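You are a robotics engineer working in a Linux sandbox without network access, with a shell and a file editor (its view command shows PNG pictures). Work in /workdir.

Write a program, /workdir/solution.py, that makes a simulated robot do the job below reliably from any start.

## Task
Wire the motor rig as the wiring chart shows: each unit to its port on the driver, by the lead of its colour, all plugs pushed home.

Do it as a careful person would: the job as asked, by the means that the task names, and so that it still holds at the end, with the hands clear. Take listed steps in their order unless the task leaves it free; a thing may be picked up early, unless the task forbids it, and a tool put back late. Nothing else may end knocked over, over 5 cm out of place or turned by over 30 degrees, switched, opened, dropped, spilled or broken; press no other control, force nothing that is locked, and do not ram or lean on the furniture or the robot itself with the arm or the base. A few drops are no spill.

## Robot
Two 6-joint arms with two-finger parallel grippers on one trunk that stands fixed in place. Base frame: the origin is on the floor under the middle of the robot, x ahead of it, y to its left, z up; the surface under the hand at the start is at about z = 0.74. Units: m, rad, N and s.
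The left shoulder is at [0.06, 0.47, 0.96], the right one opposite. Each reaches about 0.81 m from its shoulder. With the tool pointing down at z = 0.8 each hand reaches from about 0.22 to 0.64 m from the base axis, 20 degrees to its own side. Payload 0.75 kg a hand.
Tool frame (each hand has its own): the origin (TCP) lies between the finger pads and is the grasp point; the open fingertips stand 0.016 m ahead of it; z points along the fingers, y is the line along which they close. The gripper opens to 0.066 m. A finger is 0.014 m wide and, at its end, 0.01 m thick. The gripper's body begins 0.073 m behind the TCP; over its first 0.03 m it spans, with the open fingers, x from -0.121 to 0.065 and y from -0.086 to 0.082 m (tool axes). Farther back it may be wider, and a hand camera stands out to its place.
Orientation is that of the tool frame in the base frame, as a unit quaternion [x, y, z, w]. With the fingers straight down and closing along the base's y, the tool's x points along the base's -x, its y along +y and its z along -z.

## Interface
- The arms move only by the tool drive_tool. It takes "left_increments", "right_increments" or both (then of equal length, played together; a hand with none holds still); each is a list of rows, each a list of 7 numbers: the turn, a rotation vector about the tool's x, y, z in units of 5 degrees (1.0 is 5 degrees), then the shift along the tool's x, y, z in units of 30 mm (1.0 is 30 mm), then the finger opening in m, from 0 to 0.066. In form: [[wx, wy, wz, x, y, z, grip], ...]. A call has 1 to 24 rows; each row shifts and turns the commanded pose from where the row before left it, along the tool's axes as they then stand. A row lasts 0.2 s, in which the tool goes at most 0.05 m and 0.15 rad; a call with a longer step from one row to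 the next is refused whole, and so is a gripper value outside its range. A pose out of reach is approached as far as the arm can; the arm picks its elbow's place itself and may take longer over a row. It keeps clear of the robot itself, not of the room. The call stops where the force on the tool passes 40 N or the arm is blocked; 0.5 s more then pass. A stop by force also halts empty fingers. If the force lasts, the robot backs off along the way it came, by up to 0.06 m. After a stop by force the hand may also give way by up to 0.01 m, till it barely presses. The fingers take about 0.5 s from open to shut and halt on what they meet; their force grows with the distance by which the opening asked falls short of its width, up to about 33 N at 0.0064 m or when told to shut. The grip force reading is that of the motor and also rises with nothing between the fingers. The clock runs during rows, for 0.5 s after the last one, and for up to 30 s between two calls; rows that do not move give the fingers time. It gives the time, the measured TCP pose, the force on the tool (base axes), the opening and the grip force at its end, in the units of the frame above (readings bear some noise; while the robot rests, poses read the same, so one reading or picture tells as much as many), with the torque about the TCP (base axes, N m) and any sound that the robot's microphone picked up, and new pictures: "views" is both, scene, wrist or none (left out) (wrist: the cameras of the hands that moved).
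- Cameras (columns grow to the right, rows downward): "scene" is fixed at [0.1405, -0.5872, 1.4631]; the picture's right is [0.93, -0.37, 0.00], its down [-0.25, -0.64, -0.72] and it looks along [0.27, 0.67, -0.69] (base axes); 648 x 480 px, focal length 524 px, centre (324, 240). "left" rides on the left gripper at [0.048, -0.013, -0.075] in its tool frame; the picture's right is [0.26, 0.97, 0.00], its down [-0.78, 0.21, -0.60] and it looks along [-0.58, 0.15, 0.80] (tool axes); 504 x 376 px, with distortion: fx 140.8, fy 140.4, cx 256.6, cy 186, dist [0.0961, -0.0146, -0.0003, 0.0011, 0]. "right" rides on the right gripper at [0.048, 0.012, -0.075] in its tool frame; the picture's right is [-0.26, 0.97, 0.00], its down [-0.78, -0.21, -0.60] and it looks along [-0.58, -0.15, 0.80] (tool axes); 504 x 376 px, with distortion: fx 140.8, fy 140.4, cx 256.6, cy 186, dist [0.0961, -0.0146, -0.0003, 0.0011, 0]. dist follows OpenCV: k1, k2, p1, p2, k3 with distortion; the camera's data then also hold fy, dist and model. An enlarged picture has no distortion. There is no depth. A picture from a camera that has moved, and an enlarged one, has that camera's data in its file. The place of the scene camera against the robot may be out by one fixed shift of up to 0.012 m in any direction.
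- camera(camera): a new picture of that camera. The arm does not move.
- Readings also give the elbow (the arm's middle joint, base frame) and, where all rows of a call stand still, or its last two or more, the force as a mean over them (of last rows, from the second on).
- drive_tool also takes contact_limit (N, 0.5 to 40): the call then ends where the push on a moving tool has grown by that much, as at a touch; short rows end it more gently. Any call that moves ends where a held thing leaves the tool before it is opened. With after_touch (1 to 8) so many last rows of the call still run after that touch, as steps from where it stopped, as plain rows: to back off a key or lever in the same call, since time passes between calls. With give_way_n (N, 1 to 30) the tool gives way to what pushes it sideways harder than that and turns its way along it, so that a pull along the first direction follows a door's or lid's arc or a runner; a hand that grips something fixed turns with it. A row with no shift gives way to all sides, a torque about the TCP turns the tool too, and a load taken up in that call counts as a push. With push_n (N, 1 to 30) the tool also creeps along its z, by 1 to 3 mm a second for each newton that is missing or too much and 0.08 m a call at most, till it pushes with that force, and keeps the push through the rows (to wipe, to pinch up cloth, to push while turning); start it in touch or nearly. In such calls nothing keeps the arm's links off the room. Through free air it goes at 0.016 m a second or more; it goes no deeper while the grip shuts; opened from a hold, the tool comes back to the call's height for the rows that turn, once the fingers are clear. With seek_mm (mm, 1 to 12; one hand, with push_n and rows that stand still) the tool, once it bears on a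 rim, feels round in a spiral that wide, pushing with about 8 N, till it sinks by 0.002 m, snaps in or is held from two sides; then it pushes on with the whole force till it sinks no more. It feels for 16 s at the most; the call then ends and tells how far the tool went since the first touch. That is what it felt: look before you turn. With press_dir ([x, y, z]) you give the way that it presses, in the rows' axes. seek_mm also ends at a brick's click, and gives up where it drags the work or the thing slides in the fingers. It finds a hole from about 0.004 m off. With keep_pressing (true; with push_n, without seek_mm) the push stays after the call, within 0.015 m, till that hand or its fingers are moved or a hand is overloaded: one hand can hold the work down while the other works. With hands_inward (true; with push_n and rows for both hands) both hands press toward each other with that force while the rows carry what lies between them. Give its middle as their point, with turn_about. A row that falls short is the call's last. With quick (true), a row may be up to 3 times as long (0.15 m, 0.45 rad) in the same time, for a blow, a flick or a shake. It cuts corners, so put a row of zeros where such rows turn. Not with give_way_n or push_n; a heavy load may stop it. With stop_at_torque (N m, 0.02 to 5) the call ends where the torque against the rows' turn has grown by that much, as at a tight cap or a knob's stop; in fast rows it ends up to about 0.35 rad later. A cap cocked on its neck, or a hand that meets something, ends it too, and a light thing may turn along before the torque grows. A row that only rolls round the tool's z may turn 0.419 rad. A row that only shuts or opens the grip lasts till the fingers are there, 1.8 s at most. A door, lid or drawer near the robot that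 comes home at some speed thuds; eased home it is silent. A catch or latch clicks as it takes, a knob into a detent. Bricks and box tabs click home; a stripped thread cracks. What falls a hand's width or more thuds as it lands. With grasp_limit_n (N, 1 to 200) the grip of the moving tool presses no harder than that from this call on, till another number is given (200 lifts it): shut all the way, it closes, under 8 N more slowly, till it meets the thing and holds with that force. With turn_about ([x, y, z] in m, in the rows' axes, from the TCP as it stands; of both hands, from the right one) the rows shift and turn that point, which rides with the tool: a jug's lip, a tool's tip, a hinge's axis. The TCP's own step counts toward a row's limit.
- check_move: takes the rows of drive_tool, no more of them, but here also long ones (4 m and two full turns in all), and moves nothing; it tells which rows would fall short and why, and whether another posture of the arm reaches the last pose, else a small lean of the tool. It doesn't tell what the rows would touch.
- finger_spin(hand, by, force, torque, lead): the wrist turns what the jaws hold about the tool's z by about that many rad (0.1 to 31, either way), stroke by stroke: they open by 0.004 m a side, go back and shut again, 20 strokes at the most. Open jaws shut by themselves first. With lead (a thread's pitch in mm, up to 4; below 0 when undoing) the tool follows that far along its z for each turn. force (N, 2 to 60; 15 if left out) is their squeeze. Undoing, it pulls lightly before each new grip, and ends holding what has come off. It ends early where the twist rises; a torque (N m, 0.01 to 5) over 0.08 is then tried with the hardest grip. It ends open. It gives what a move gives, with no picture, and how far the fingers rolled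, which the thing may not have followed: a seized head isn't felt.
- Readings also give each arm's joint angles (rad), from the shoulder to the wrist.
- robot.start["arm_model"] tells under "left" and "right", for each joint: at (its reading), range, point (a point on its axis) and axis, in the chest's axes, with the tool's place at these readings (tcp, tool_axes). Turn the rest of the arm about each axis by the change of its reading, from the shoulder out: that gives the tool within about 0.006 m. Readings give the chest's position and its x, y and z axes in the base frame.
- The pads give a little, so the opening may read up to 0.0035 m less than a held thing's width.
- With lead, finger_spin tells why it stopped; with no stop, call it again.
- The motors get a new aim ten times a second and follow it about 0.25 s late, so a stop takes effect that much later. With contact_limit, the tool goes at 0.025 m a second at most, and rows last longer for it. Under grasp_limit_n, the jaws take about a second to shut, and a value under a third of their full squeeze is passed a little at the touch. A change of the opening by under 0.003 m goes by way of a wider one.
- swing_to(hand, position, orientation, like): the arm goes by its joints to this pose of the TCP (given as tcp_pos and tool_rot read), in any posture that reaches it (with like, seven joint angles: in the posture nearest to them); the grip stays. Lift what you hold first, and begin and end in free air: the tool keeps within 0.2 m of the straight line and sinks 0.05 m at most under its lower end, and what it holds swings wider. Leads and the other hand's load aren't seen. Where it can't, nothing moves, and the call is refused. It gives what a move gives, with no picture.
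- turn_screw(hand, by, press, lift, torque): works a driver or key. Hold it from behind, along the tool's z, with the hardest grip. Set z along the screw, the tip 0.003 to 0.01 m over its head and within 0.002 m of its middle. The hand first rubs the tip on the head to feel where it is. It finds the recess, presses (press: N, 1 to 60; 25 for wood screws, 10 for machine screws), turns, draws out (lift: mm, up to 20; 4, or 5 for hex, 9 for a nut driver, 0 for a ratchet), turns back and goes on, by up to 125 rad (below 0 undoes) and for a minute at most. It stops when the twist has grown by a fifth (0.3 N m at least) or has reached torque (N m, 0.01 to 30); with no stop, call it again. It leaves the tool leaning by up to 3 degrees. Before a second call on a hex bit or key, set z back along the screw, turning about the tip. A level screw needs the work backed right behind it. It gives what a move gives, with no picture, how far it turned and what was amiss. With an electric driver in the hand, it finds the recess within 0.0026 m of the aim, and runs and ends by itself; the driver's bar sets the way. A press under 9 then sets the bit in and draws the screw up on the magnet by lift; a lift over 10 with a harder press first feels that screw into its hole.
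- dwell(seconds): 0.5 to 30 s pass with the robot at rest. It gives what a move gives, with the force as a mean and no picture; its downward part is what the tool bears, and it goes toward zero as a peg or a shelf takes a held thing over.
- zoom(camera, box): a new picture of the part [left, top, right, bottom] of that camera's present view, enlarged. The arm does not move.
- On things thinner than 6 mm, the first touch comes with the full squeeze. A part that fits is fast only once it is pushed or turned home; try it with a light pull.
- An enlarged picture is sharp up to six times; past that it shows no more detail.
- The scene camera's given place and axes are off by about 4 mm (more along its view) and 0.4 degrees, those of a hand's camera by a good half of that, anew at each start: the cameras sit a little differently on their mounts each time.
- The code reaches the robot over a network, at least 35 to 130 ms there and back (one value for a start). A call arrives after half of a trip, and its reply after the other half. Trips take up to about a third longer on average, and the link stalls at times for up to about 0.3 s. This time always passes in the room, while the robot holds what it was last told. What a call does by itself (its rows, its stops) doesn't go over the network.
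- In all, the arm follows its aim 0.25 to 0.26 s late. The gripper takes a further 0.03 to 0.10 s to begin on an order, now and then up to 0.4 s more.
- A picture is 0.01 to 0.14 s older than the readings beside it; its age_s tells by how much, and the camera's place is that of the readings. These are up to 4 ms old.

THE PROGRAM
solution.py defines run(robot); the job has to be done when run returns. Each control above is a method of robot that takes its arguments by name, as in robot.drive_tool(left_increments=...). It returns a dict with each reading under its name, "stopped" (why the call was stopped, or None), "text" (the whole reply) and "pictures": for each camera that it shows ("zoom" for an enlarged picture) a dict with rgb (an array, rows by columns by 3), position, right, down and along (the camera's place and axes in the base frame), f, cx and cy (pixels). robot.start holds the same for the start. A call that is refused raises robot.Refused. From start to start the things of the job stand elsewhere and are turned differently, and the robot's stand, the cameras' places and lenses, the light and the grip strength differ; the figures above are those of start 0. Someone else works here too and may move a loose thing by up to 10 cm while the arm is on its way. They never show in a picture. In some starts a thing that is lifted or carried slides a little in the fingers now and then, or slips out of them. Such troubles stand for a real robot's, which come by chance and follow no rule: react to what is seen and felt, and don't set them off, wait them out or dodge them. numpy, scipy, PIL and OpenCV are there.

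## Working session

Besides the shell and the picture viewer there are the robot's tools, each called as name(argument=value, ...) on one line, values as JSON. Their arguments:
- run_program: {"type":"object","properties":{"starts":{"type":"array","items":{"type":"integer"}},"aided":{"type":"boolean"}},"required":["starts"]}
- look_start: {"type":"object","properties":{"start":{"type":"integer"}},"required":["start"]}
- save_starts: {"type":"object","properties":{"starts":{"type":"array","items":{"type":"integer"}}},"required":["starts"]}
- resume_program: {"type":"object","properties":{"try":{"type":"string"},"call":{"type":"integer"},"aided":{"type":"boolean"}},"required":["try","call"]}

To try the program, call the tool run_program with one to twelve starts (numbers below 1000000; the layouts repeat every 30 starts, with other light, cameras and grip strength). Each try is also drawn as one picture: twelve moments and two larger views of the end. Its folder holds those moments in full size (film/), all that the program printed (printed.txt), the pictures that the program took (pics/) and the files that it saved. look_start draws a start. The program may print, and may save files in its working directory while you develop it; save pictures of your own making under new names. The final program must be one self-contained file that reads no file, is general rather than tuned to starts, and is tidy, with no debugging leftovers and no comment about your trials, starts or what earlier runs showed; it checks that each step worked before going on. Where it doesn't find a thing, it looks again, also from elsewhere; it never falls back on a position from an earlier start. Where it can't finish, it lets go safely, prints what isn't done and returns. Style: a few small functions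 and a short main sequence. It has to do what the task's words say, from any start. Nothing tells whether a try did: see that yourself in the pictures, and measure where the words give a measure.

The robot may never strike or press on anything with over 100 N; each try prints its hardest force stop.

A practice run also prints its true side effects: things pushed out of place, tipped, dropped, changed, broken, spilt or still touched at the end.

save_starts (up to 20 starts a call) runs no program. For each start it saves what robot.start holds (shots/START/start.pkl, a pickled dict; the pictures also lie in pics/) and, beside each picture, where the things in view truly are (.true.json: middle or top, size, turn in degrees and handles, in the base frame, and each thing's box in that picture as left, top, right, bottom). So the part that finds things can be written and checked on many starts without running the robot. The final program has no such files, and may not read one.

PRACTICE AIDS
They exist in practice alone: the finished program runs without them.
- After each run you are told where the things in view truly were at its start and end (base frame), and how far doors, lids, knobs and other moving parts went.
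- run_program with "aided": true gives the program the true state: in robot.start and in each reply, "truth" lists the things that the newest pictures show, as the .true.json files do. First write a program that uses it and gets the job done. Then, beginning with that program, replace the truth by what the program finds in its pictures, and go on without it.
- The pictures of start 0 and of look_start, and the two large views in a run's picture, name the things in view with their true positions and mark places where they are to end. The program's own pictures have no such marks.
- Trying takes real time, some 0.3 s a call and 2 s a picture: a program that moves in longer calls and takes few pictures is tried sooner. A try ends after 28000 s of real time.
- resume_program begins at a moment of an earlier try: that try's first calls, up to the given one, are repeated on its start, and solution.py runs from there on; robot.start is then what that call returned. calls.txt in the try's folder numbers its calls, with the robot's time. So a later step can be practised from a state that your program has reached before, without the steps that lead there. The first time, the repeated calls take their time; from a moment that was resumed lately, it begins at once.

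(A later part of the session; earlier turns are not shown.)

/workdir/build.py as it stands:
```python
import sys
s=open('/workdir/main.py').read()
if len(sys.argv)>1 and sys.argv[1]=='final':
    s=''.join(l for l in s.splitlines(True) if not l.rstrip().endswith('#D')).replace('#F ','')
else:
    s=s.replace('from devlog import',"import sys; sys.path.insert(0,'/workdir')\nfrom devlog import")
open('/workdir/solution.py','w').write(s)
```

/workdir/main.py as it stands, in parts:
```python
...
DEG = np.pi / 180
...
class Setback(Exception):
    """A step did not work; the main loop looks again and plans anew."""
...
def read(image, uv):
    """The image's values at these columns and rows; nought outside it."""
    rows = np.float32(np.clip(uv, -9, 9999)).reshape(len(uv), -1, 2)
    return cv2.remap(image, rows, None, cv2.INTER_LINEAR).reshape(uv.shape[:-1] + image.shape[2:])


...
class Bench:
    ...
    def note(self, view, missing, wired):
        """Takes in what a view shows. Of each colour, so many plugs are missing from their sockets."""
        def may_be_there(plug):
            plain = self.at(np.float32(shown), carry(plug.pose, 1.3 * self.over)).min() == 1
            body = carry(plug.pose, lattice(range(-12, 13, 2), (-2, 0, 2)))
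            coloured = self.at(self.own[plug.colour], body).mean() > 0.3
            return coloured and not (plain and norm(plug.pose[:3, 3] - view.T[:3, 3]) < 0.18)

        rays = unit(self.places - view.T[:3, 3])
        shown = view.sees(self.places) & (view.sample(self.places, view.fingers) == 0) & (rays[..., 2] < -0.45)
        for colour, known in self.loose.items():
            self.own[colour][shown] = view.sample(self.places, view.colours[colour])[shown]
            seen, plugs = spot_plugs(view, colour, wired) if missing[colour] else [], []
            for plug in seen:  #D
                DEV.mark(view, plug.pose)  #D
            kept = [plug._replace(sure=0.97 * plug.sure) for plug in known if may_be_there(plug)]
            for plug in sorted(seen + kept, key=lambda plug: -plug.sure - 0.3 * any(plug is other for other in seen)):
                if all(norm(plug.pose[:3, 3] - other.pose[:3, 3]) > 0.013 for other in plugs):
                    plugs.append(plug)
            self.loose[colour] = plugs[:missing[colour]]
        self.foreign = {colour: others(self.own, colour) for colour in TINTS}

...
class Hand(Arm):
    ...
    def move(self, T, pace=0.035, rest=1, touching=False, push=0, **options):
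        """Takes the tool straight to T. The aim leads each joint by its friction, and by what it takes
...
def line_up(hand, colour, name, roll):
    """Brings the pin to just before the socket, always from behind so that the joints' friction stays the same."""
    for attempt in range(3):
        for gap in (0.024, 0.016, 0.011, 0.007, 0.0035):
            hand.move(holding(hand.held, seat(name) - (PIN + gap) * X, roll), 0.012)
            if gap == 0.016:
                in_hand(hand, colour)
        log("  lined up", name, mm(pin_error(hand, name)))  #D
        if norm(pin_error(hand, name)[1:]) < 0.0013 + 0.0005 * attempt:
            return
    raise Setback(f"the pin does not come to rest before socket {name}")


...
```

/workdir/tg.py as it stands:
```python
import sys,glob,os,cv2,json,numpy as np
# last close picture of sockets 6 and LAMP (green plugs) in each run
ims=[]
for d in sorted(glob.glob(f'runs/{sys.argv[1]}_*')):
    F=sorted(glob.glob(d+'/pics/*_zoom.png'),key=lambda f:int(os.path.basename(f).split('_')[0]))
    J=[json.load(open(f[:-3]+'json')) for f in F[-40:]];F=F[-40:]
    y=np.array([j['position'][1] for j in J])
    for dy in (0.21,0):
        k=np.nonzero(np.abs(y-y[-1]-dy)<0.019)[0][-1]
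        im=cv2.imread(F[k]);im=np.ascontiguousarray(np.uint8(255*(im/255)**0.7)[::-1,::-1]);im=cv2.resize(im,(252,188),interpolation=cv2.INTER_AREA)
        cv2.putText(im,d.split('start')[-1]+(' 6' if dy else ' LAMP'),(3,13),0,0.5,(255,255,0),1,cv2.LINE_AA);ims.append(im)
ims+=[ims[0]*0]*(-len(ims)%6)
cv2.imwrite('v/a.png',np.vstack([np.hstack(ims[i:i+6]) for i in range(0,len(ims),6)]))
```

View /workdir/v/a.png

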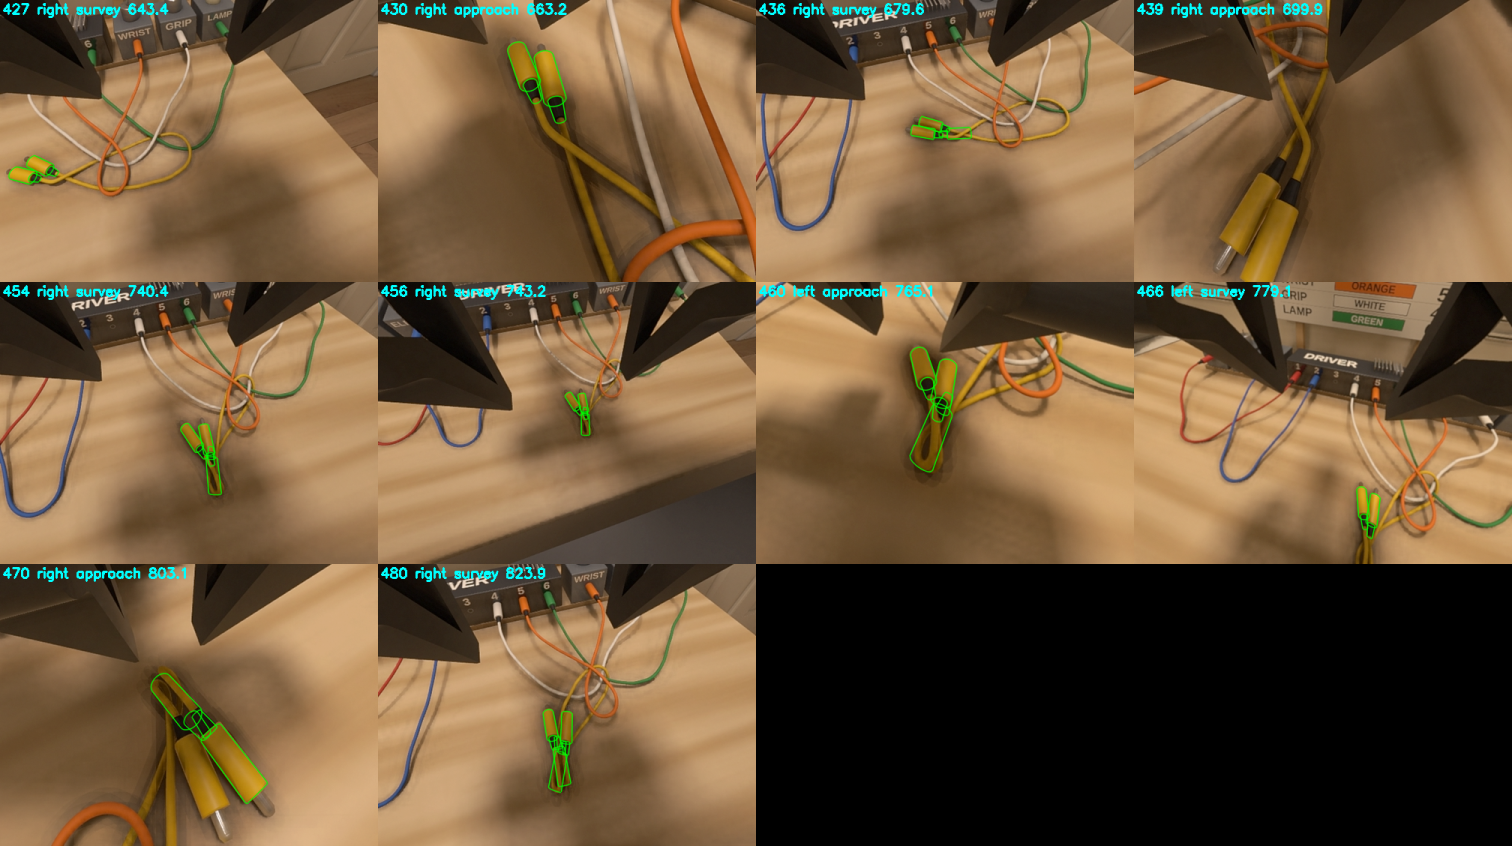

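```bash
cd /workdir && python3 - <<'E'
s=open('main.py').read()
a='''            for plug in sorted(seen + kept, key=lambda plug: -plug.sure - 0.3 * any(plug is other for other in seen)):
'''
b='''            for plug in sorted(seen + kept, key=lambda plug: -plug.sure * (1 + any(plug is new for new in seen) / 2)):
'''
assert a in s; s=s.replace(a,b)
a='''        for gap in (0.024, 0.016, 0.011, 0.007, 0.0035):
            hand.move('''
b='''        for gap in (0.024, 0.016, 0.011, 0.007, 0.0035):
            if not 8 * DEG < np.arcsin(hand.held[2, 0]) < 46 * DEG:
                raise Setback(f"the {colour} plug has turned in the fingers")
            hand.move('''
assert a in s; s=s.replace(a,b)
open('main.py','w').write(s)
E
python3 build.py final && python3 lint.py; python3 build.py; cp main.py main_029.py; ls -la resume.txt 2>/dev/null; cat resume.txt 2>/dev/null; df -h /workdir | tail -1
```

```text
unused top ['run']
unused attr set()
1523 lines; longest [120, 120, 120, 120, 120] over 120: 0
-rw-r--r-- 1 agent agent 145 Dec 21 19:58 resume.txt
/workdir/runs/023_start71 531 plain
/workdir/runs/023_start71 88 stuck
/workdir/runs/022_start131 1798 shim
/workdir/runs/022_start141 1942 shim
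/dev/vda        252G  5.9G   76G   8% /
```

run_program(starts=[194,195,197,198,201,203,204,207,208,209,218,221])

```text
start 194: the program ran to its end; ended at 992 s after 737 calls; force stops 0; side effects: none; picture: runs/029_start194/film.png
truly, at the start (base frame, m): red lead middle [0.361, 0.105, 0.744]; red plug middle [0.459, 0.146, 0.746], turned -86.0 degrees; red plug middle [0.476, 0.104, 0.746], turned -79.0 degrees; yellow lead middle [0.31, -0.051, 0.743]; yellow plug middle [0.417, -0.083, 0.746], turned -118.0 degrees; yellow plug middle [0.396, -0.122, 0.746], turned -118.0 degrees; blue lead middle [0.35, 0.216, 0.743]; blue plug middle [0.448, 0.268, 0.746], turned -74.0 degrees; blue plug middle [0.461, 0.226, 0.746], turned -74.0 degrees; orange lead middle [0.351, -0.362, 0.743]; orange plug middle [0.432, -0.287, 0.746], turned -59.0 degrees; orange plug middle [0.455, -0.324, 0.746], turned -59.0 degrees; white lead middle [0.332, 0.069, 0.743]; white plug middle [0.44, 0.046, 0.746], turned -109.0 degrees; white plug middle [0.422, 0.006, 0.746], turned -114.0 degrees; green lead middle [0.252, -0.211, 0.743]
truly, at the end (base frame, m): red lead middle [0.417, 0.168, 0.76]; red plug middle [0.506, 0.28, 0.785], turned -90.0 degrees; red plug middle [0.506, 0.07, 0.785], turned -90.0 degrees; yellow lead middle [0.473, 0.123, 0.766]; yellow plug middle [0.506, -0.01, 0.785], turned -90.0 degrees; yellow plug middle [0.506, 0.21, 0.785], turned -90.0 degrees; blue lead middle [0.413, 0.088, 0.761]; blue plug middle [0.506, 0.03, 0.785], turned -90.0 degrees; blue plug middle [0.506, 0.14, 0.785], turned -90.0 degrees; orange lead middle [0.402, -0.145, 0.763]; orange plug middle [0.506, -0.09, 0.785], turned -90.0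 degrees; orange plug middle [0.506, -0.2, 0.785], turned -90.0 degrees; white lead middle [0.435, -0.16, 0.772]; white plug middle [0.506, -0.27, 0.784], turned -91.0 degrees; white plug middle [0.506, -0.05, 0.785], turned -91.0 degrees; green lead middle [0.414, -0.234, 0.772]
Setback: the left arm was stopped
Setback: the left arm was stopped
Setback: something is under the fingers
All twelve plugs are home.
real 1441 setbacks 3

start 195: the program ran to its end; ended at 961 s after 657 calls; force stops 1, the hardest at 40 N; side effects: none; picture: runs/029_start195/film.png
truly, at the start (base frame, m): red lead middle [0.278, 0.107, 0.743]; red plug middle [0.377, 0.163, 0.746], turned -71.0 degrees; red plug middle [0.387, 0.12, 0.746], turned -74.0 degrees; yellow lead middle [0.246, -0.108, 0.744]; yellow plug middle [0.346, -0.06, 0.746], turned -74.0 degrees; yellow plug middle [0.355, -0.101, 0.746], turned -77.0 degrees; blue lead middle [0.187, 0.275, 0.742]; blue plug middle [0.296, 0.252, 0.746], turned -113.0 degrees; blue plug middle [0.278, 0.212, 0.746], turned -113.0 degrees; orange lead middle [0.149, -0.282, 0.739]; orange plug middle [0.256, -0.252, 0.746], turned -86.0 degrees; orange plug middle [0.259, -0.296, 0.746], turned -86.0 degrees; white lead middle [0.248, 0.023, 0.743]; white plug middle [0.348, 0.042, 0.746], turned -93.0 degrees; white plug middle [0.362, -0.004, 0.746], turned -100.0 degrees; green lead middle [0.263, -0.161, 0.744]
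truly, at the end (base frame, m): red lead middle [0.363, 0.174, 0.765]; red plug middle [0.456, 0.28, 0.785], turned -89.0 degrees; red plug middle [0.456, 0.07, 0.785], turned -90.0 degrees; yellow lead middle [0.419, 0.047, 0.785]; yellow plug middle [0.456, -0.011, 0.785], turned -88.0 degrees; yellow plug middle [0.455, 0.207, 0.785], turned 99.0 degrees; blue lead middle [0.352, 0.084, 0.764]; blue plug middle [0.456, 0.14, 0.785], turned -90.0 degrees; blue plug middle [0.456, 0.03, 0.785], turned -90.0 degrees; orange lead middle [0.358, -0.145, 0.779]; orange plug middle [0.456, -0.2, 0.785], turned -91.0 degrees; orange plug middle [0.456, -0.09, 0.786], turned -90.0 degrees; white lead middle [0.386, -0.155, 0.781]; white plug middle [0.456, -0.27, 0.785], turned -90.0 degrees; white plug middle [0.456, -0.05, 0.785], turned 90.0 degrees; green lead middle [0.417, -0.182, 0.782]
Setback: something is under the fingers
Setback: the yellow plug does not go into socket BASE
All twelve plugs are home.
real 1536 setbacks 2

start 197: the program ran to its end; ended at 791 s after 597 calls; force stops 0; side effects: none; picture: runs/029_start197/film.png
truly, at the start (base frame, m): red lead middle [0.233, 0.061, 0.742]; red plug middle [0.329, 0.116, 0.746], turned -71.0 degrees; red plug middle [0.343, 0.075, 0.746], turned -71.0 degrees; yellow lead middle [0.303, -0.014, 0.743]; yellow plug middle [0.411, -0.04, 0.746], turned -115.0 degrees; yellow plug middle [0.393, -0.08, 0.746], turned -115.0 degrees; blue lead middle [0.359, 0.155, 0.743]; blue plug middle [0.456, 0.208, 0.746], turned -70.0 degrees; blue plug middle [0.471, 0.167, 0.746], turned -70.0 degrees; orange lead middle [0.313, -0.352, 0.743]; orange plug middle [0.415, -0.31,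 0.746], turned -80.0 degrees; orange plug middle [0.423, -0.354, 0.746], turned -80.0 degrees; white lead middle [0.362, 0.079, 0.745]; white plug middle [0.471, 0.102, 0.746], turned -94.0 degrees; white plug middle [0.468, 0.058, 0.746], turned -94.0 degrees; green lead middle [0.332, -0.209, 0.743]
truly, at the end (base frame, m): red lead middle [0.413, 0.175, 0.768]; red plug middle [0.506, 0.28, 0.785], turned -90.0 degrees; red plug middle [0.506, 0.07, 0.786], turned -90.0 degrees; yellow lead middle [0.416, 0.099, 0.764]; yellow plug middle [0.506, 0.209, 0.785], turned -89.0 degrees; yellow plug middle [0.506, -0.01, 0.785], turned -90.0 degrees; blue lead middle [0.403, 0.088, 0.763]; blue plug middle [0.506, 0.14, 0.785], turned -90.0 degrees; blue plug middle [0.506, 0.03, 0.785], turned -90.0 degrees; orange lead middle [0.402, -0.145, 0.764]; orange plug middle [0.506, -0.09, 0.785], turned -90.0 degrees; orange plug middle [0.506, -0.2, 0.785], turned -90.0 degrees; white lead middle [0.43, -0.169, 0.773]; white plug middle [0.506, -0.27, 0.785], turned -91.0 degrees; white plug middle [0.506, -0.05, 0.785], turned -90.0 degrees; green lead middle [0.414, -0.236, 0.767]
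Setback: the blue plug is not to be had where it was seen
All twelve plugs are home.
real 1178 setbacks 1

start 198: the program ran to its end; ended at 718 s after 557 calls; force stops 0; side effects: none; picture: runs/029_start198/film.png
truly, at the start (base frame, m): red lead middle [0.345, 0.147, 0.743]; red plug middle [0.449, 0.186, 0.746], turned -81.0 degrees; red plug middle [0.456, 0.143, 0.746], turned -81.0 degrees; yellow lead middle [0.348, -0.082, 0.743]; yellow plug middle [0.453, -0.048, 0.746], turned -83.0 degrees; yellow plug middle [0.458, -0.091, 0.746], turned -83.0 degrees; blue lead middle [0.259, 0.211, 0.743]; blue plug middle [0.367, 0.235, 0.746], turned -89.0 degrees; blue plug middle [0.368, 0.191, 0.746], turned -89.0 degrees; orange lead middle [0.233, -0.25, 0.743]; orange plug middle [0.344, -0.261, 0.746], turned -112.0 degrees; orange plug middle [0.328, -0.307, 0.746], turned -105.0 degrees; white lead middle [0.318, 0.011, 0.743]; white plug middle [0.419, 0.055, 0.746], turned -78.0 degrees; white plug middle [0.429, 0.012, 0.746], turned -78.0 degrees; green lead middle [0.298, -0.221, 0.743]
truly, at the end (base frame, m): red lead middle [0.413, 0.172, 0.765]; red plug middle [0.506, 0.28, 0.785], turned -89.0 degrees; red plug middle [0.506, 0.07, 0.785], turned -90.0 degrees; yellow lead middle [0.425, 0.091, 0.769]; yellow plug middle [0.506, 0.21, 0.785], turned -90.0 degrees; yellow plug middle [0.506, -0.01, 0.785], turned -90.0 degrees; blue lead middle [0.41, 0.086, 0.765]; blue plug middle [0.506, 0.03, 0.785], turned -90.0 degrees; blue plug middle [0.506, 0.14, 0.785], turned -90.0 degrees; orange lead middle [0.402, -0.143, 0.765]; orange plug middle [0.506, -0.09, 0.785], turned -90.0 degrees; orange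 plug middle [0.506, -0.2, 0.785], turned -91.0 degrees; white lead middle [0.416, -0.159, 0.765]; white plug middle [0.506, -0.05, 0.785], turned -91.0 degrees; white plug middle [0.506, -0.27, 0.785], turned -90.0 degrees; green lead middle [0.415, -0.234, 0.764]
All twelve plugs are home.
real 1117 setbacks 0

start 201: the program ran to its end; ended at 1077 s after 757 calls; force stops 0; side effects: none; picture: runs/029_start201/film.png
truly, at the start (base frame, m): red lead middle [0.26, 0.143, 0.745]; red plug middle [0.345, 0.213, 0.746], turned -66.0 degrees; red plug middle [0.367, 0.174, 0.746], turned -61.0 degrees; yellow lead middle [0.275, 0.027, 0.743]; yellow plug middle [0.384, 0.009, 0.746], turned -111.0 degrees; yellow plug middle [0.369, -0.033, 0.746], turned -111.0 degrees; blue lead middle [0.256, 0.261, 0.743]; blue plug middle [0.349, 0.322, 0.746], turned -68.0 degrees; blue plug middle [0.365, 0.281, 0.746], turned -68.0 degrees; orange lead middle [0.246, -0.286, 0.743]; orange plug middle [0.355, -0.264, 0.746], turned -90.0 degrees; orange plug middle [0.355, -0.308, 0.746], turned -90.0 degrees; white lead middle [0.237, 0.124, 0.743]; white plug middle [0.343, 0.094, 0.746], turned -117.0 degrees; white plug middle [0.324, 0.054, 0.746], turned -114.0 degrees; green lead middle [0.234, -0.124, 0.743]
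truly, at the end (base frame, m): red lead middle [0.369, 0.209, 0.764]; red plug middle [0.456, 0.33, 0.785], turned -89.0 degrees; red plug middle [0.455, 0.119, 0.784], turned -86.0 degrees; yellow lead middle [0.369, 0.144, 0.765]; yellow plug middle [0.456, 0.26, 0.785], turned -90.0 degrees; yellow plug middle [0.456, 0.04, 0.785], turned -90.0 degrees; blue lead middle [0.356, 0.147, 0.771]; blue plug middle [0.456, 0.08, 0.785], turned -90.0 degrees; blue plug middle [0.456, 0.19, 0.785], turned 90.0 degrees; orange lead middle [0.361, -0.096, 0.765]; orange plug middle [0.456, -0.15, 0.785], turned -91.0 degrees; orange plug middle [0.456, -0.04, 0.785], turned -90.0 degrees; white lead middle [0.386, -0.111, 0.785]; white plug middle [0.456, -0.22, 0.785], turned -90.0 degrees; white plug middle [0.456, 0.0, 0.785], turned -90.0 degrees; green lead middle [0.365, -0.185, 0.763]
Setback: the white plug is not to be had where it was seen
Setback: the left arm was stopped
Setback: the right arm was stopped
Setback: the white plug is not to be had where it was seen
All twelve plugs are home.
real 1570 setbacks 4

start 203: the program ran to its end; ended at 915 s after 654 calls; force stops 0; side effects: none; picture: runs/029_start203/film.png
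truly, at the start (base frame, m): red lead middle [0.237, 0.032, 0.742]; red plug middle [0.348, 0.024, 0.746], turned -106.0 degrees; red plug middle [0.336, -0.019, 0.746], turned -106.0 degrees; yellow lead middle [0.317, -0.203, 0.744]; yellow plug middle [0.424, -0.192, 0.746], turned -89.0 degrees; yellow plug middle [0.425, -0.236, 0.746], turned -89.0 degrees; blue lead middle [0.347, 0.188, 0.743]; blue plug middle [0.456, 0.166, 0.746], turned -113.0 degrees; blue plug middle [0.439, 0.126, 0.746], turned -113.0 degrees; orange lead middle [0.246, -0.425, 0.743]; orange plug middle [0.338, -0.363, 0.746], turned -68.0 degrees; orange plug middle [0.355, -0.404, 0.746], turned -68.0 degrees; white lead middle [0.369, -0.181, 0.743]; white plug middle [0.457, -0.114, 0.746], turned -64.0 degrees; white plug middle [0.476, -0.154, 0.746], turned -66.0 degrees; green lead middle [0.25, -0.301, 0.743]
truly, at the end (base frame, m): red lead middle [0.414, 0.076, 0.765]; red plug middle [0.506, 0.18, 0.785], turned -90.0 degrees; red plug middle [0.506, -0.03, 0.785], turned -90.0 degrees; yellow lead middle [0.466, 0.015, 0.784]; yellow plug middle [0.506, 0.11, 0.785], turned -89.0 degrees; yellow plug middle [0.506, -0.11, 0.785], turned -90.0 degrees; blue lead middle [0.411, -0.014, 0.762]; blue plug middle [0.506, -0.07, 0.785], turned -91.0 degrees; blue plug middle [0.506, 0.04, 0.785], turned -90.0 degrees; orange lead middle [0.402, -0.249, 0.767]; orange plug middle [0.506, -0.19, 0.785], turned -90.0 degrees; orange plug middle [0.506, -0.3, 0.785], turned -90.0 degrees; white lead middle [0.422, -0.258, 0.765]; white plug middle [0.506, -0.37, 0.785], turned -90.0 degrees; white plug middle [0.506, -0.15, 0.785], turned 90.0 degrees; green lead middle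 [0.413, -0.334, 0.769]
Setback: something is under the fingers
All twelve plugs are home.
real 1361 setbacks 1

start 204: the program ran to its end; ended at 716 s after 551 calls; force stops 0; side effects: none; picture: runs/029_start204/film.png
truly, at the start (base frame, m): red lead middle [0.291, 0.1, 0.743]; red plug middle [0.389, 0.154, 0.746], turned -73.0 degrees; red plug middle [0.402, 0.112, 0.746], turned -73.0 degrees; yellow lead middle [0.295, -0.068, 0.743]; yellow plug middle [0.405, -0.088, 0.746], turned -111.0 degrees; yellow plug middle [0.389, -0.128, 0.746], turned -111.0 degrees; blue lead middle [0.334, 0.207, 0.743]; blue plug middle [0.44, 0.242, 0.746], turned -83.0 degrees; blue plug middle [0.445, 0.199, 0.746], turned -83.0 degrees; orange lead middle [0.322, -0.279, 0.743]; orange plug middle [0.429, -0.307, 0.746], turned -116.0 degrees; orange plug middle [0.41, -0.346, 0.746], turned -116.0 degrees; white lead middle [0.286, 0.014, 0.743]; white plug middle [0.397, 0.015, 0.746], turned -101.0 degrees; white plug middle [0.388, -0.028, 0.746], turned -101.0 degrees; green lead middle [0.293, -0.142, 0.743]
truly, at the end (base frame, m): red lead middle [0.414, 0.174, 0.765]; red plug middle [0.506, 0.28, 0.785], turned -90.0 degrees; red plug middle [0.506, 0.07, 0.785], turned -90.0 degrees; yellow lead middle [0.414, 0.1, 0.769]; yellow plug middle [0.506, 0.21, 0.785], turned -90.0 degrees; yellow plug middle [0.506, -0.01, 0.785], turned -90.0 degrees; blue lead middle [0.402, 0.085, 0.763]; blue plug middle [0.506, 0.14, 0.785], turned -90.0 degrees; blue plug middle [0.506, 0.03, 0.785], turned -90.0 degrees; orange lead middle [0.402, -0.145, 0.763]; orange plug middle [0.506, -0.09, 0.785], turned -90.0 degrees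; orange plug middle [0.506, -0.2, 0.785], turned -91.0 degrees; white lead middle [0.415, -0.16, 0.769]; white plug middle [0.506, -0.05, 0.785], turned -90.0 degrees; white plug middle [0.506, -0.27, 0.785], turned -90.0 degrees; green lead middle [0.413, -0.234, 0.769]
All twelve plugs are home.
real 1127 setbacks 0

start 207: the program ran to its end; ended at 632 s after 501 calls; force stops 0; side effects: none; picture: runs/029_start207/film.png
truly, at the start (base frame, m): red lead middle [0.27, 0.227, 0.743]; red plug middle [0.38, 0.217, 0.746], turned -106.0 degrees; red plug middle [0.368, 0.175, 0.746], turned -106.0 degrees; yellow lead middle [0.31, -0.106, 0.743]; yellow plug middle [0.403, -0.045, 0.746], turned -68.0 degrees; yellow plug middle [0.419, -0.086, 0.746], turned -68.0 degrees; blue lead middle [0.258, 0.295, 0.743]; blue plug middle [0.366, 0.318, 0.746], turned -89.0 degrees; blue plug middle [0.367, 0.274, 0.746], turned -89.0 degrees; orange lead middle [0.33, -0.242, 0.745]; orange plug middle [0.438, -0.263, 0.746], turned -109.0 degrees; orange plug middle [0.424, -0.303, 0.746], turned -118.0 degrees; white lead middle [0.289, 0.018, 0.743]; white plug middle [0.383, 0.077, 0.746], turned -69.0 degrees; white plug middle [0.398, 0.036, 0.746], turned -69.0 degrees; green lead middle [0.346, -0.256, 0.743]
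truly, at the end (base frame, m): red lead middle [0.414, 0.224, 0.763]; red plug middle [0.506, 0.33, 0.785], turned -89.0 degrees; red plug middle [0.506, 0.12, 0.785], turned -90.0 degrees; yellow lead middle [0.414, 0.15, 0.769]; yellow plug middle [0.506, 0.26, 0.785], turned -90.0 degrees; yellow plug middle [0.506, 0.04, 0.785], turned -90.0 degrees; blue lead middle [0.41, 0.135, 0.765]; blue plug middle [0.506, 0.08, 0.785], turned -90.0 degrees; blue plug middle [0.506, 0.19, 0.785], turned -90.0 degrees; orange lead middle [0.402, -0.095, 0.763]; orange plug middle [0.506, -0.04, 0.785], turned -90.0 degrees; orange plug middle [0.506, -0.15, 0.785], turned -91.0 degrees; white lead middle [0.416, -0.112, 0.766]; white plug middle [0.506, 0.0, 0.785], turned -90.0 degrees; white plug middle [0.506, -0.22, 0.785], turned -90.0 degrees; green lead middle [0.414, -0.183, 0.765]
All twelve plugs are home.
real 992 setbacks 0

start 208: the program ran to its end; ended at 773 s after 598 calls; force stops 0; side effects: none; picture: runs/029_start208/film.png
truly, at the start (base frame, m): red lead middle [0.276, 0.06, 0.743]; red plug middle [0.38, 0.098, 0.746], turned -81.0 degrees; red plug middle [0.387, 0.054, 0.746], turned -81.0 degrees; yellow lead middle [0.3, -0.138, 0.743]; yellow plug middle [0.412, -0.137, 0.746], turned -97.0 degrees; yellow plug middle [0.403, -0.18, 0.746], turned -107.0 degrees; blue lead middle [0.306, 0.209, 0.743]; blue plug middle [0.413, 0.237, 0.746], turned -87.0 degrees; blue plug middle [0.415, 0.193, 0.746], turned -87.0 degrees; orange lead middle [0.224, -0.365, 0.742]; orange plug middle [0.318, -0.306, 0.746], turned -70.0 degrees; orange plug middle [0.334, -0.347, 0.746], turned -70.0 degrees; white lead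 middle [0.31, -0.062, 0.743]; white plug middle [0.418, -0.033, 0.746], turned -85.0 degrees; white plug middle [0.418, -0.076, 0.746], turned -91.0 degrees; green lead middle [0.344, -0.228, 0.743]
truly, at the end (base frame, m): red lead middle [0.414, 0.125, 0.762]; red plug middle [0.506, 0.23, 0.785], turned -89.0 degrees; red plug middle [0.506, 0.02, 0.785], turned -90.0 degrees; yellow lead middle [0.476, 0.075, 0.779]; yellow plug middle [0.506, -0.06, 0.785], turned -90.0 degrees; yellow plug middle [0.506, 0.16, 0.785], turned -90.0 degrees; blue lead middle [0.416, 0.02, 0.767]; blue plug middle [0.506, 0.09, 0.785], turned -90.0 degrees; blue plug middle [0.506, -0.02, 0.785], turned -90.0 degrees; orange lead middle [0.402, -0.194, 0.765]; orange plug middle [0.506, -0.14, 0.785], turned -90.0 degrees; orange plug middle [0.506, -0.25, 0.785], turned -90.0 degrees; white lead middle [0.416, -0.21, 0.765]; white plug middle [0.506, -0.1, 0.785], turned -90.0 degrees; white plug middle [0.506, -0.32, 0.785], turned -90.0 degrees; green lead middle [0.415, -0.284, 0.764]
All twelve plugs are home.
real 1186 setbacks 0

start 209: the program ran to its end; ended at 805 s after 591 calls; force stops 0; side effects: none; picture: runs/029_start209/film.png
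truly, at the start (base frame, m): red lead middle [0.305, 0.146, 0.743]; red plug middle [0.411, 0.149, 0.746], turned -104.0 degrees; red plug middle [0.411, 0.101, 0.746], turned -106.0 degrees; yellow lead middle [0.316, -0.035, 0.743]; yellow plug middle [0.425, -0.056, 0.746], turned -112.0 degrees; yellow plug middle [0.408, -0.096, 0.746], turned -112.0 degrees; blue lead middle [0.364, 0.175, 0.743]; blue plug middle [0.456, 0.237, 0.746], turned -72.0 degrees; blue plug middle [0.473, 0.195, 0.746], turned -66.0 degrees; orange lead middle [0.259, -0.348, 0.743]; orange plug middle [0.357, -0.296, 0.746], turned -73.0 degrees; orange plug middle [0.369, -0.338, 0.746], turned -73.0 degrees; white lead middle [0.365, 0.067, 0.743]; white plug middle [0.475, 0.079, 0.746], turned -95.0 degrees; white plug middle [0.471, 0.035, 0.746], turned -95.0 degrees; green lead middle [0.276, -0.118, 0.743]
truly, at the end (base frame, m): red lead middle [0.422, 0.172, 0.772]; red plug middle [0.506, 0.069, 0.785], turned 91.0 degrees; red plug middle [0.506, 0.28, 0.785], turned -89.0 degrees; yellow lead middle [0.415, 0.099, 0.768]; yellow plug middle [0.506, 0.21, 0.785], turned -89.0 degrees; yellow plug middle [0.506, -0.01, 0.785], turned -90.0 degrees; blue lead middle [0.404, 0.09, 0.761]; blue plug middle [0.506, 0.14, 0.785], turned -90.0 degrees; blue plug middle [0.506, 0.03, 0.785], turned -90.0 degrees; orange lead middle [0.402, -0.145, 0.765]; orange plug middle [0.506, -0.09, 0.785], turned -90.0 degrees; orange plug middle [0.506, -0.2, 0.785], turned -90.0 degrees; white lead middle [0.416, -0.16, 0.764]; white plug middle [0.506, -0.05, 0.785], turned -90.0 degrees; white plug middle [0.506, -0.27, 0.785], turned -90.0 degrees; green lead middle [0.414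, -0.235, 0.764]
Setback: the left arm was stopped
All twelve plugs are home.
real 1242 setbacks 1

start 218: the program ran to its end; ended at 853 s after 645 calls; force stops 0; side effects: none; picture: runs/029_start218/film.png
truly, at the start (base frame, m): red lead middle [0.275, 0.143, 0.743]; red plug middle [0.381, 0.177, 0.746], turned -84.0 degrees; red plug middle [0.386, 0.133, 0.746], turned -84.0 degrees; yellow lead middle [0.343, -0.024, 0.743]; yellow plug middle [0.451, 0.0, 0.746], turned -89.0 degrees; yellow plug middle [0.452, -0.044, 0.746], turned -89.0 degrees; blue lead middle [0.369, 0.39, 0.743]; blue plug middle [0.472, 0.348, 0.746], turned -124.0 degrees; blue plug middle [0.448, 0.311, 0.746], turned -124.0 degrees; orange lead middle [0.316, -0.276, 0.743]; orange plug middle [0.417, -0.23, 0.746], turned -77.0 degrees; orange plug middle [0.427, -0.273, 0.746], turned -77.0 degrees; white lead middle [0.367, 0.093, 0.743]; white plug middle [0.476, 0.108, 0.746], turned -94.0 degrees; white plug middle [0.473, 0.064, 0.746], turned -94.0 degrees; green lead middle [0.273, -0.092, 0.743]
truly, at the end (base frame, m): red lead middle [0.417, 0.223, 0.761]; red plug middle [0.506, 0.33, 0.785], turned -90.0 degrees; red plug middle [0.506, 0.12, 0.785], turned -90.0 degrees; yellow lead middle [0.416, 0.15, 0.765]; yellow plug middle [0.506, 0.26, 0.785], turned -90.0 degrees; yellow plug middle [0.506, 0.04, 0.785], turned -90.0 degrees; blue lead middle [0.402, 0.137, 0.764]; blue plug middle [0.506, 0.19, 0.785], turned -90.0 degrees; blue plug middle [0.506, 0.08, 0.785], turned -90.0 degrees; orange lead middle [0.402, -0.095, 0.765]; orange plug middle [0.506, -0.04, 0.785], turned -89.0 degrees; orange plug middle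 [0.506, -0.15, 0.785], turned -91.0 degrees; white lead middle [0.489, -0.144, 0.794]; white plug middle [0.505, -0.22, 0.786], turned -87.0 degrees; white plug middle [0.505, -0.001, 0.786], turned -85.0 degrees; green lead middle [0.414, -0.184, 0.764]
All twelve plugs are home.
real 1262 setbacks 0

start 221: the program ran to its end; ended at 1093 s after 775 calls; force stops 0; side effects: none; picture: runs/029_start221/film.png
truly, at the start (base frame, m): red lead middle [0.35, 0.143, 0.743]; red plug middle [0.461, 0.132, 0.746], turned -106.0 degrees; red plug middle [0.448, 0.09, 0.746], turned -107.0 degrees; yellow lead middle [0.345, -0.194, 0.743]; yellow plug middle [0.443, -0.143, 0.746], turned -74.0 degrees; yellow plug middle [0.455, -0.185, 0.746], turned -74.0 degrees; blue lead middle [0.307, 0.184, 0.743]; blue plug middle [0.405, 0.238, 0.746], turned -73.0 degrees; blue plug middle [0.417, 0.196, 0.746], turned -74.0 degrees; orange lead middle [0.273, -0.34, 0.744]; orange plug middle [0.369, -0.279, 0.746], turned -70.0 degrees; orange plug middle [0.383, -0.336, 0.746], turned -74.0 degrees; white lead middle [0.331, 0.066, 0.743]; white plug middle [0.434, 0.026, 0.746], turned -122.0 degrees; white plug middle [0.411, -0.011, 0.746], turned -122.0 degrees; green lead middle [0.34, -0.281, 0.743]
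truly, at the end (base frame, m): red lead middle [0.414, 0.128, 0.767]; red plug middle [0.506, 0.23, 0.785], turned -90.0 degrees; red plug middle [0.506, 0.02, 0.785], turned -90.0 degrees; yellow lead middle [0.44, 0.051, 0.771]; yellow plug middle [0.506, -0.06, 0.785], turned -91.0 degrees; yellow plug middle [0.506, 0.16, 0.785], turned -90.0 degrees; blue lead middle [0.42, 0.044, 0.768]; blue plug middle [0.506, 0.09, 0.785], turned -90.0 degrees; blue plug middle [0.506, -0.02, 0.785], turned 90.0 degrees; orange lead middle [0.41, -0.201, 0.764]; orange plug middle [0.506, -0.25, 0.785], turned -90.0 degrees; orange plug middle [0.506, -0.14, 0.785], turned -90.0 degrees; white lead middle [0.428, -0.208, 0.771]; white plug middle [0.506, -0.32, 0.785], turned -90.0 degrees; white plug middle [0.506, -0.1, 0.784], turned -90.0 degrees; green lead middle [0.415, -0.285, 0.765]
Setback: another lead lies over the blue plug
Setback: the left arm was stopped
All twelve plugs are home.
real 1534 setbacks 2
```

```bash
cd /workdir && python3 sm.py 029 | cut -c1-260; python3 tg.py 029
```

```text
##### 029_start194 ['call 737 real 1441 cpu 225 MB 199']  0.5247 -0.027 wired 12
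32 1.9 l blue<r (-71,298,16) s0.95 c0.4 t25 -> relay(-75,297,16) lay [-190.0, 280.0, 7.0] yaw 24.2
52 4.0 r yellow<w (-104,-53,-29) s0.77 c3.0 t8 -> pull(-144,-31,-29)(-191,-31,-14) o0.0031
68 1.5 r yellow<w (-128,-90,-11) s0.98 c0.0 t25 -> relay(-133,-90,-11) lay [-190.0, -240.0, 7.0] yaw -25.0
225 3.5 l white (-103,42,-52) s0.86 c0.0 t25 -> relay(-106,45,-52) | 3.2 l white (-103,41,-51) s0.87 c0.0 t31 -> 4 LS
260 9.6 l white (-79,83,-66) s0.87 c0.1 H9 t8 -> pull(-143,37,-24)(-191,56,14) ! the force on the tool changed by as much as  !the left arm was stopped
276 10.4 l white (-79,83,-66) s0.92 c0.0 H9 t8 -> pull(-157,47,-24)(-211,66,7) ! the force on the tool changed by as much as  !the left arm was stopped
292 13.5 l white (-78,83,-65) s0.88 c0.1 H9 t8 -> pull(-109,29,-24)(-171,47,21) | 9.3 l white (-80,82,-60) s0.61 c0.7 H5 t25 -> relay(-82,86,-59) !something is under the fingers
309 7.3 l white (-63,76,-61) s0.91 c1.2 H10 t8 -> pull(-144,137,30)(-211,37,15) o0.0034
396 1.5 r yellow (-178,-223,-81) s0.96 c0.0 t25 -> relay(-179,-219,-81) lay [-190.0, 120.0, 7.0] yaw -0.5
564 4.3 r green (-160,-140,68) s0.66 c8.7 t8 -> pull(-174,-183,75)(-251,-162,13) o0.003
617SSSSSS !S4:-15.6/0.59/0.98SSSSSS
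##### 029_start195 ['call 657 real 1536 cpu 247 MB 197']  0.4751 -0.028 wired 12
173 2.1 r yellow<w (-109,-78,76) s0.94 c0.5 t25 -> relay(-110,-82,76) lay [-130.0, 0.0, 7.0] yaw -24.6 ! the force on the tool passed its limit at 40
343 5.0 r orange (-209,-266,4) s0.89 c2.5 t25 -> relay(-205,-266,-176) lay [-160.0, -280.0, 7.0] yaw -23.6
443 12.9 r yellow (-134,-16,51) s0.40 c6.4 t25 -> 3 !something is under the fingers
452 15.1 r yellow (-134,-12,53) s0.44 c7.3 t8 -> pull(-151,-58,-63)(-209,-78,-138) o0.0027
508 8.6 r yellow (-156,-93,-125) s0.82 c7.9 H7 t8 -> pull(-144,-43,-100)(-191,-3,-69) o0.0031
529 0.5 l yellow (-199,-66,-144) s0.64 c0.1 t19 -> BASE !the yellow plug does not go into socket BASE lay [-130.0, 40.0, 7.6] yaw 0.7 !SBASE:-16.6/0.51/0
589SSSSSSSSSSS !SLAMP:-14.4/0.31/0.8S
##### 029_start197 ['call 597 real 1177 cpu 164 MB 199']  0.5191 -0.027 wired 12
140 4.2 r green (-71,-181,38) s0.61 c5.6 t8 -> pull(-108,-208,38)(-171,-187,4) o0.0032
190 6.6 l white (-52,87,-8) s0.91 c2.4 t8 -> pull(-97,91,8)(-191,31,22) | 2.6 l white (-52,88,-4) s0.96 c0.0 t25 -> 4 LS
224 1.7 l white (-46,130,40) s0.95 c0.0 t25 -> relay(-49,127,40) lay [-190.0, -60.0, 7.0] yaw -0.5
391 4.3 l blue (-64,237,31) s0.78 c3.8 t25 -> ELBOW | 6.9 l blue (-62,238,32) s0.59 c13.4 t8 -> pull(-138,199,18)(-211,199,15) | none !the blue plug is not to be had where it was seen
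401 4.8 l blue (-64,237,29) s0.68 c4.3 t25 -> ELBOW | 4.9 l blue (-64,238,31) s0.68 c11.2 t8 -> pull(-121,206,27)(-191,226,5) o0.0034
457 4.5 l red (-171,91,15) s0.75 c7.8 H4 t8 -> pull(-215,79,15)(-251,39,33) o0.0032
##### 029_start198 ['call 557 real 1117 cpu 158 MB 201']  0.5147 -0.038 wired 12
103 1.6 r yellow<w (-62,-61,7) s0.95 c0.1 t25 -> relay(-66,-62,7) lay [-190.0, -160.0, 7.0] yaw 0.3
123 2.2 r yellow<w (-74,-20,9) s0.95 c0.0 t25 -> relay(-78,-20,9) lay [-190.0, -20.0, 7.0] yaw -0.4
433 6.2 l blue (-153,266,2) s0.73 c3.9 t8 -> pull(-198,264,2)(-251,264,1) | 4.1 l blue (-153,266,2) s0.70 c3.5 t25 -> 2 LS
##### 029_start201 ['call 757 real 1570 cpu 226 MB 197']  0.4699  0.018 wired 12
103 1.5 l white<y (-144,79,-119) s0.68 c0.0 t25 -> relay(-142,83,-119) lay [-160.0, 60.0, 7.0] yaw 23.8
305 5.2 r orange (-105,-272,-48) s0.92 c4.8 t25 -> WRIST | 5.1 r orange (-155,-202,-66) s0.36 c10.0 t8 -> pull(-176,-163,-66)(-211,-123,-55) o0.0029
327 6.6 r orange (-154,-213,-91) s0.66 c10.5 t8 -> pull(-153,-148,-85)(-211,-108,-62) o0.0031
422 13.2 l white (-38,91,-31) s0.34 c4.6 H27 t8 -> pull(-105,11,-24)(-191,-71,47) | none !the white plug is not to be had where it was seen
428 12.9 l white (-38,91,-30) s0.53 c4.4 H27 t8 -> pull(-125,21,-24)(-191,-61,45) ! the force on the tool changed by as much as  !the left arm was stopped
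514 none
523 25.8 l white (-39,90,154) s0.31 c3.6 H35 t8 -> pull(-165,79,48)(-191,-41,41) | 13.1 r white (-39,90,154) s0.29 c3.6 H35 t8 -> pull(-141,7,-24)(-191,-95,51) ! the force on the tool changed by as much as  !the right arm was stopped
544 14.8 r white (-39,80,-51) s0.49 c11.6 H43 t8 -> pull(-107,-22,-0)(-191,-83,47) | none !the white plug is not to be had where it was seen
560 13.3 l white (-42,83,-32) s0.67 c3.8 H38 t8 -> pull(-79,6,-0)(-191,-35,38) | 13.6 r white (-42,83,-32) s0.63 c8.5 H38 t8 -> pull(-153,47,48)(-191,-73,46) o0.0034
581 5.6 l white (-98,44,115) s0.80 c5.6 H6 t8 -> pull(-129,-7,35)(-191,-27,37) o0.0032
636SSSSSS !S4:-15.7/0.64/1SSSSSS
##### 029_start203 ['call 654 real 1361 cpu 208 MB 200']  0.5126 -0.127 wired 12
103 1.5 r white<y (-63,15,26) s0.82 c0.0 t25 -> relay(-67,13,26) lay [-190.0, 20.0, 7.0] yaw -0.2
158 4.5 r yellow (-91,-68,-56) s0.91 c2.1 t8 -> pull(-115,-29,-66)(-231,-51,-7) o0.003
176 6.2 r yellow (-178,-79,-32) s0.96 c2.7 t25 -> relay(-181,-77,-32) | 5.6 r yellow (-178,-79,-32) s0.91 c2.7 t8 -> pull(-216,-54,-44)(-231,-14,-51) o0.003
193 4.6 r yellow (-204,-50,-58) s0.95 c0.6 t25 -> relay(-206,-47,-58) lay [-130.0, 200.0, 7.0] yaw 24.3
322 4.0 r green (-159,-154,23) s0.71 c3.3 H2 t8 -> pull(-201,-173,23)(-231,-193,28) o0.003
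405 4.4 r orange (-180,-233,23) s0.93 c1.7 t0 -> relay(-180,-233,23) lay [-190.0, -120.0, 7.0] yaw 0.1
539 5.5 r red (-186,112,-16) s0.78 c6.7 t25 -> 1 !something is under the fingers
549 5.2 l red (-182,114,-91) s0.83 c7.8 t8 -> pull(-180,169,-94)(-251,189,-47) o0.003
##### 029_start204 ['call 551 real 1127 cpu 141 MB 201']  0.5239 -0.036 wired 12
138 5.1 l red (-110,141,-55) s0.77 c4.6 t8 -> pull(-147,196,-59)(-231,215,-31) o0.003
445 4.8 r green (-110,-146,53) s0.73 c8.0 t8 -> pull(-146,-200,57)(-231,-220,31) o0.0034
##### 029_start207 ['call 501 real 992 cpu 127 MB 199'] 0.5241 0.0232  wired 12
##### 029_start208 ['call 598 real 1186 cpu 165 MB 199']  0.5206 -0.08  wired 12
187 1.5 r white<y (-103,48,5) s0.98 c0.0 t25 -> relay(-108,47,5) lay [-190.0, 40.0, 7.0] yaw 0.8
243 1.6 r yellow (-108,-104,-46) s0.95 c0.1 t25 -> relay(-111,-101,-46) lay [-190.0, 160.0, 7.0] yaw -0.2
452 4.5 l blue (-106,318,4) s0.41 c1.6 t8 -> pull(-152,315,4)(-191,274,27) o0.0033
##### 029_start209 ['call 591 real 1241 cpu 185 MB 199']  0.5202 -0.029 wired 12
107 1.5 r yellow<w (-94,-25,-22) s0.96 c0.0 t25 -> relay(-98,-24,-22) lay [-130.0, -20.0, 7.0] yaw 0.8
127 2.2 r yellow<w (-122,-62,-13) s0.98 c0.0 t25 -> relay(-126,-61,-13) lay [-190.0, -60.0, 7.0] yaw -0.7
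182 -1.5 r white (-78,-54,55) s0.74 c0.0 t31 -> 4 L L !S4:-13.2/0.66/0.31
365 12.7 l red<y (-91,109,21) s0.50 c5.3 H14 t8 -> pull(-187,86,180)(-229,-33,-134) ! the held thing left the tool; the commanded  !the left arm was stopped
381 9.6 r red<y (-90,106,18) s0.57 c5.4 H13 t8 -> pull(-202,82,4)(-211,-39,50) o0.0033
##### 029_start218 ['call 645 real 1262 cpu 171 MB 199'] 0.529  0.0263  wired 12
32 1.5 r yellow<o (-69,-64,1) s0.82 c0.0 t25 -> relay(-73,-64,1) lay [-190.0, -60.0, 7.0] yaw 0.6
226 1.5 l white (-43,85,22) s0.93 c0.0 t25 -> relay(-47,84,22) lay [-160.0, -40.0, 7.0] yaw -0.1
432 10.2 l blue (-72,293,-23) s0.64 c8.8 t19 -> ELBOW | 4.6 l blue (-72,291,-33) s0.75 c6.8 H4 t8 -> pull(-110,316,-30)(-211,255,14) o0.0028
##### 029_start221 ['call 775 real 1534 cpu 218 MB 198']  0.5264 -0.077 wired 12
32 1.5 l white<r (-87,107,-33) s0.98 c0.0 t25 -> relay(-91,110,-33) lay [-190.0, 160.0, 7.0] yaw 23.6
130 3.5 r white<y (-139,80,3) s0.94 c0.0 t25 -> relay(-143,79,3) | -0.9 r yellow (-78,-62,16) s0.81 c0.1 t25 -> 3 LS
170 1.9 r yellow (-59,-104,-31) s0.84 c0.4 t25 -> relay(-63,-102,-31) lay [-160.0, 140.0, 7.0] yaw 0.7
226 6.0 r orange (-137,-255,17) s0.85 c6.9 t8 -> pull(-181,-268,13)(-231,-248,-4) | 0.8 r orange (-138,-257,17) s0.98 c0.2 t16 -> 5 LS
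266 4.9 r orange (-150,-200,-93) s0.82 c6.6 t8 -> pull(-145,-155,-97)(-251,-116,-40) o0.0031
353 4.4 r green (-69,-175,38) s0.67 c4.6 t8 -> pull(-113,-208,38)(-191,-188,6) o0.0035
504 11.1 l blue (-94,293,47) s0.94 c8.0 H3 t31 -> 2 !another lead lies over the blue plug
520 11.3 l blue (-94,292,55) s0.85 c1.7 H4 t31 -> 2 | 12.4 l blue (-93,291,55) s0.82 c10.0 H4 t8 -> pull(-131,206,79)(-231,247,18) ! the force on the tool changed by as much as  !the left arm was stopped !pop
539 0.9 l blue (-155,356,116) s0.79 c0.1 t25 -> 2 LSSSSS !S1:-17.0/0.39/0SSSSSSSS
642 none
651 6.2 l red (-63,140,-1) s0.30 c12.0 t8 -> pull(-159,186,-59)(-211,246,-36) o0.0024
669 4.8 l red (-141,168,-54) s0.89 c6.6 t8 -> pull(-165,207,-67)(-231,165,2) o0.0032
```

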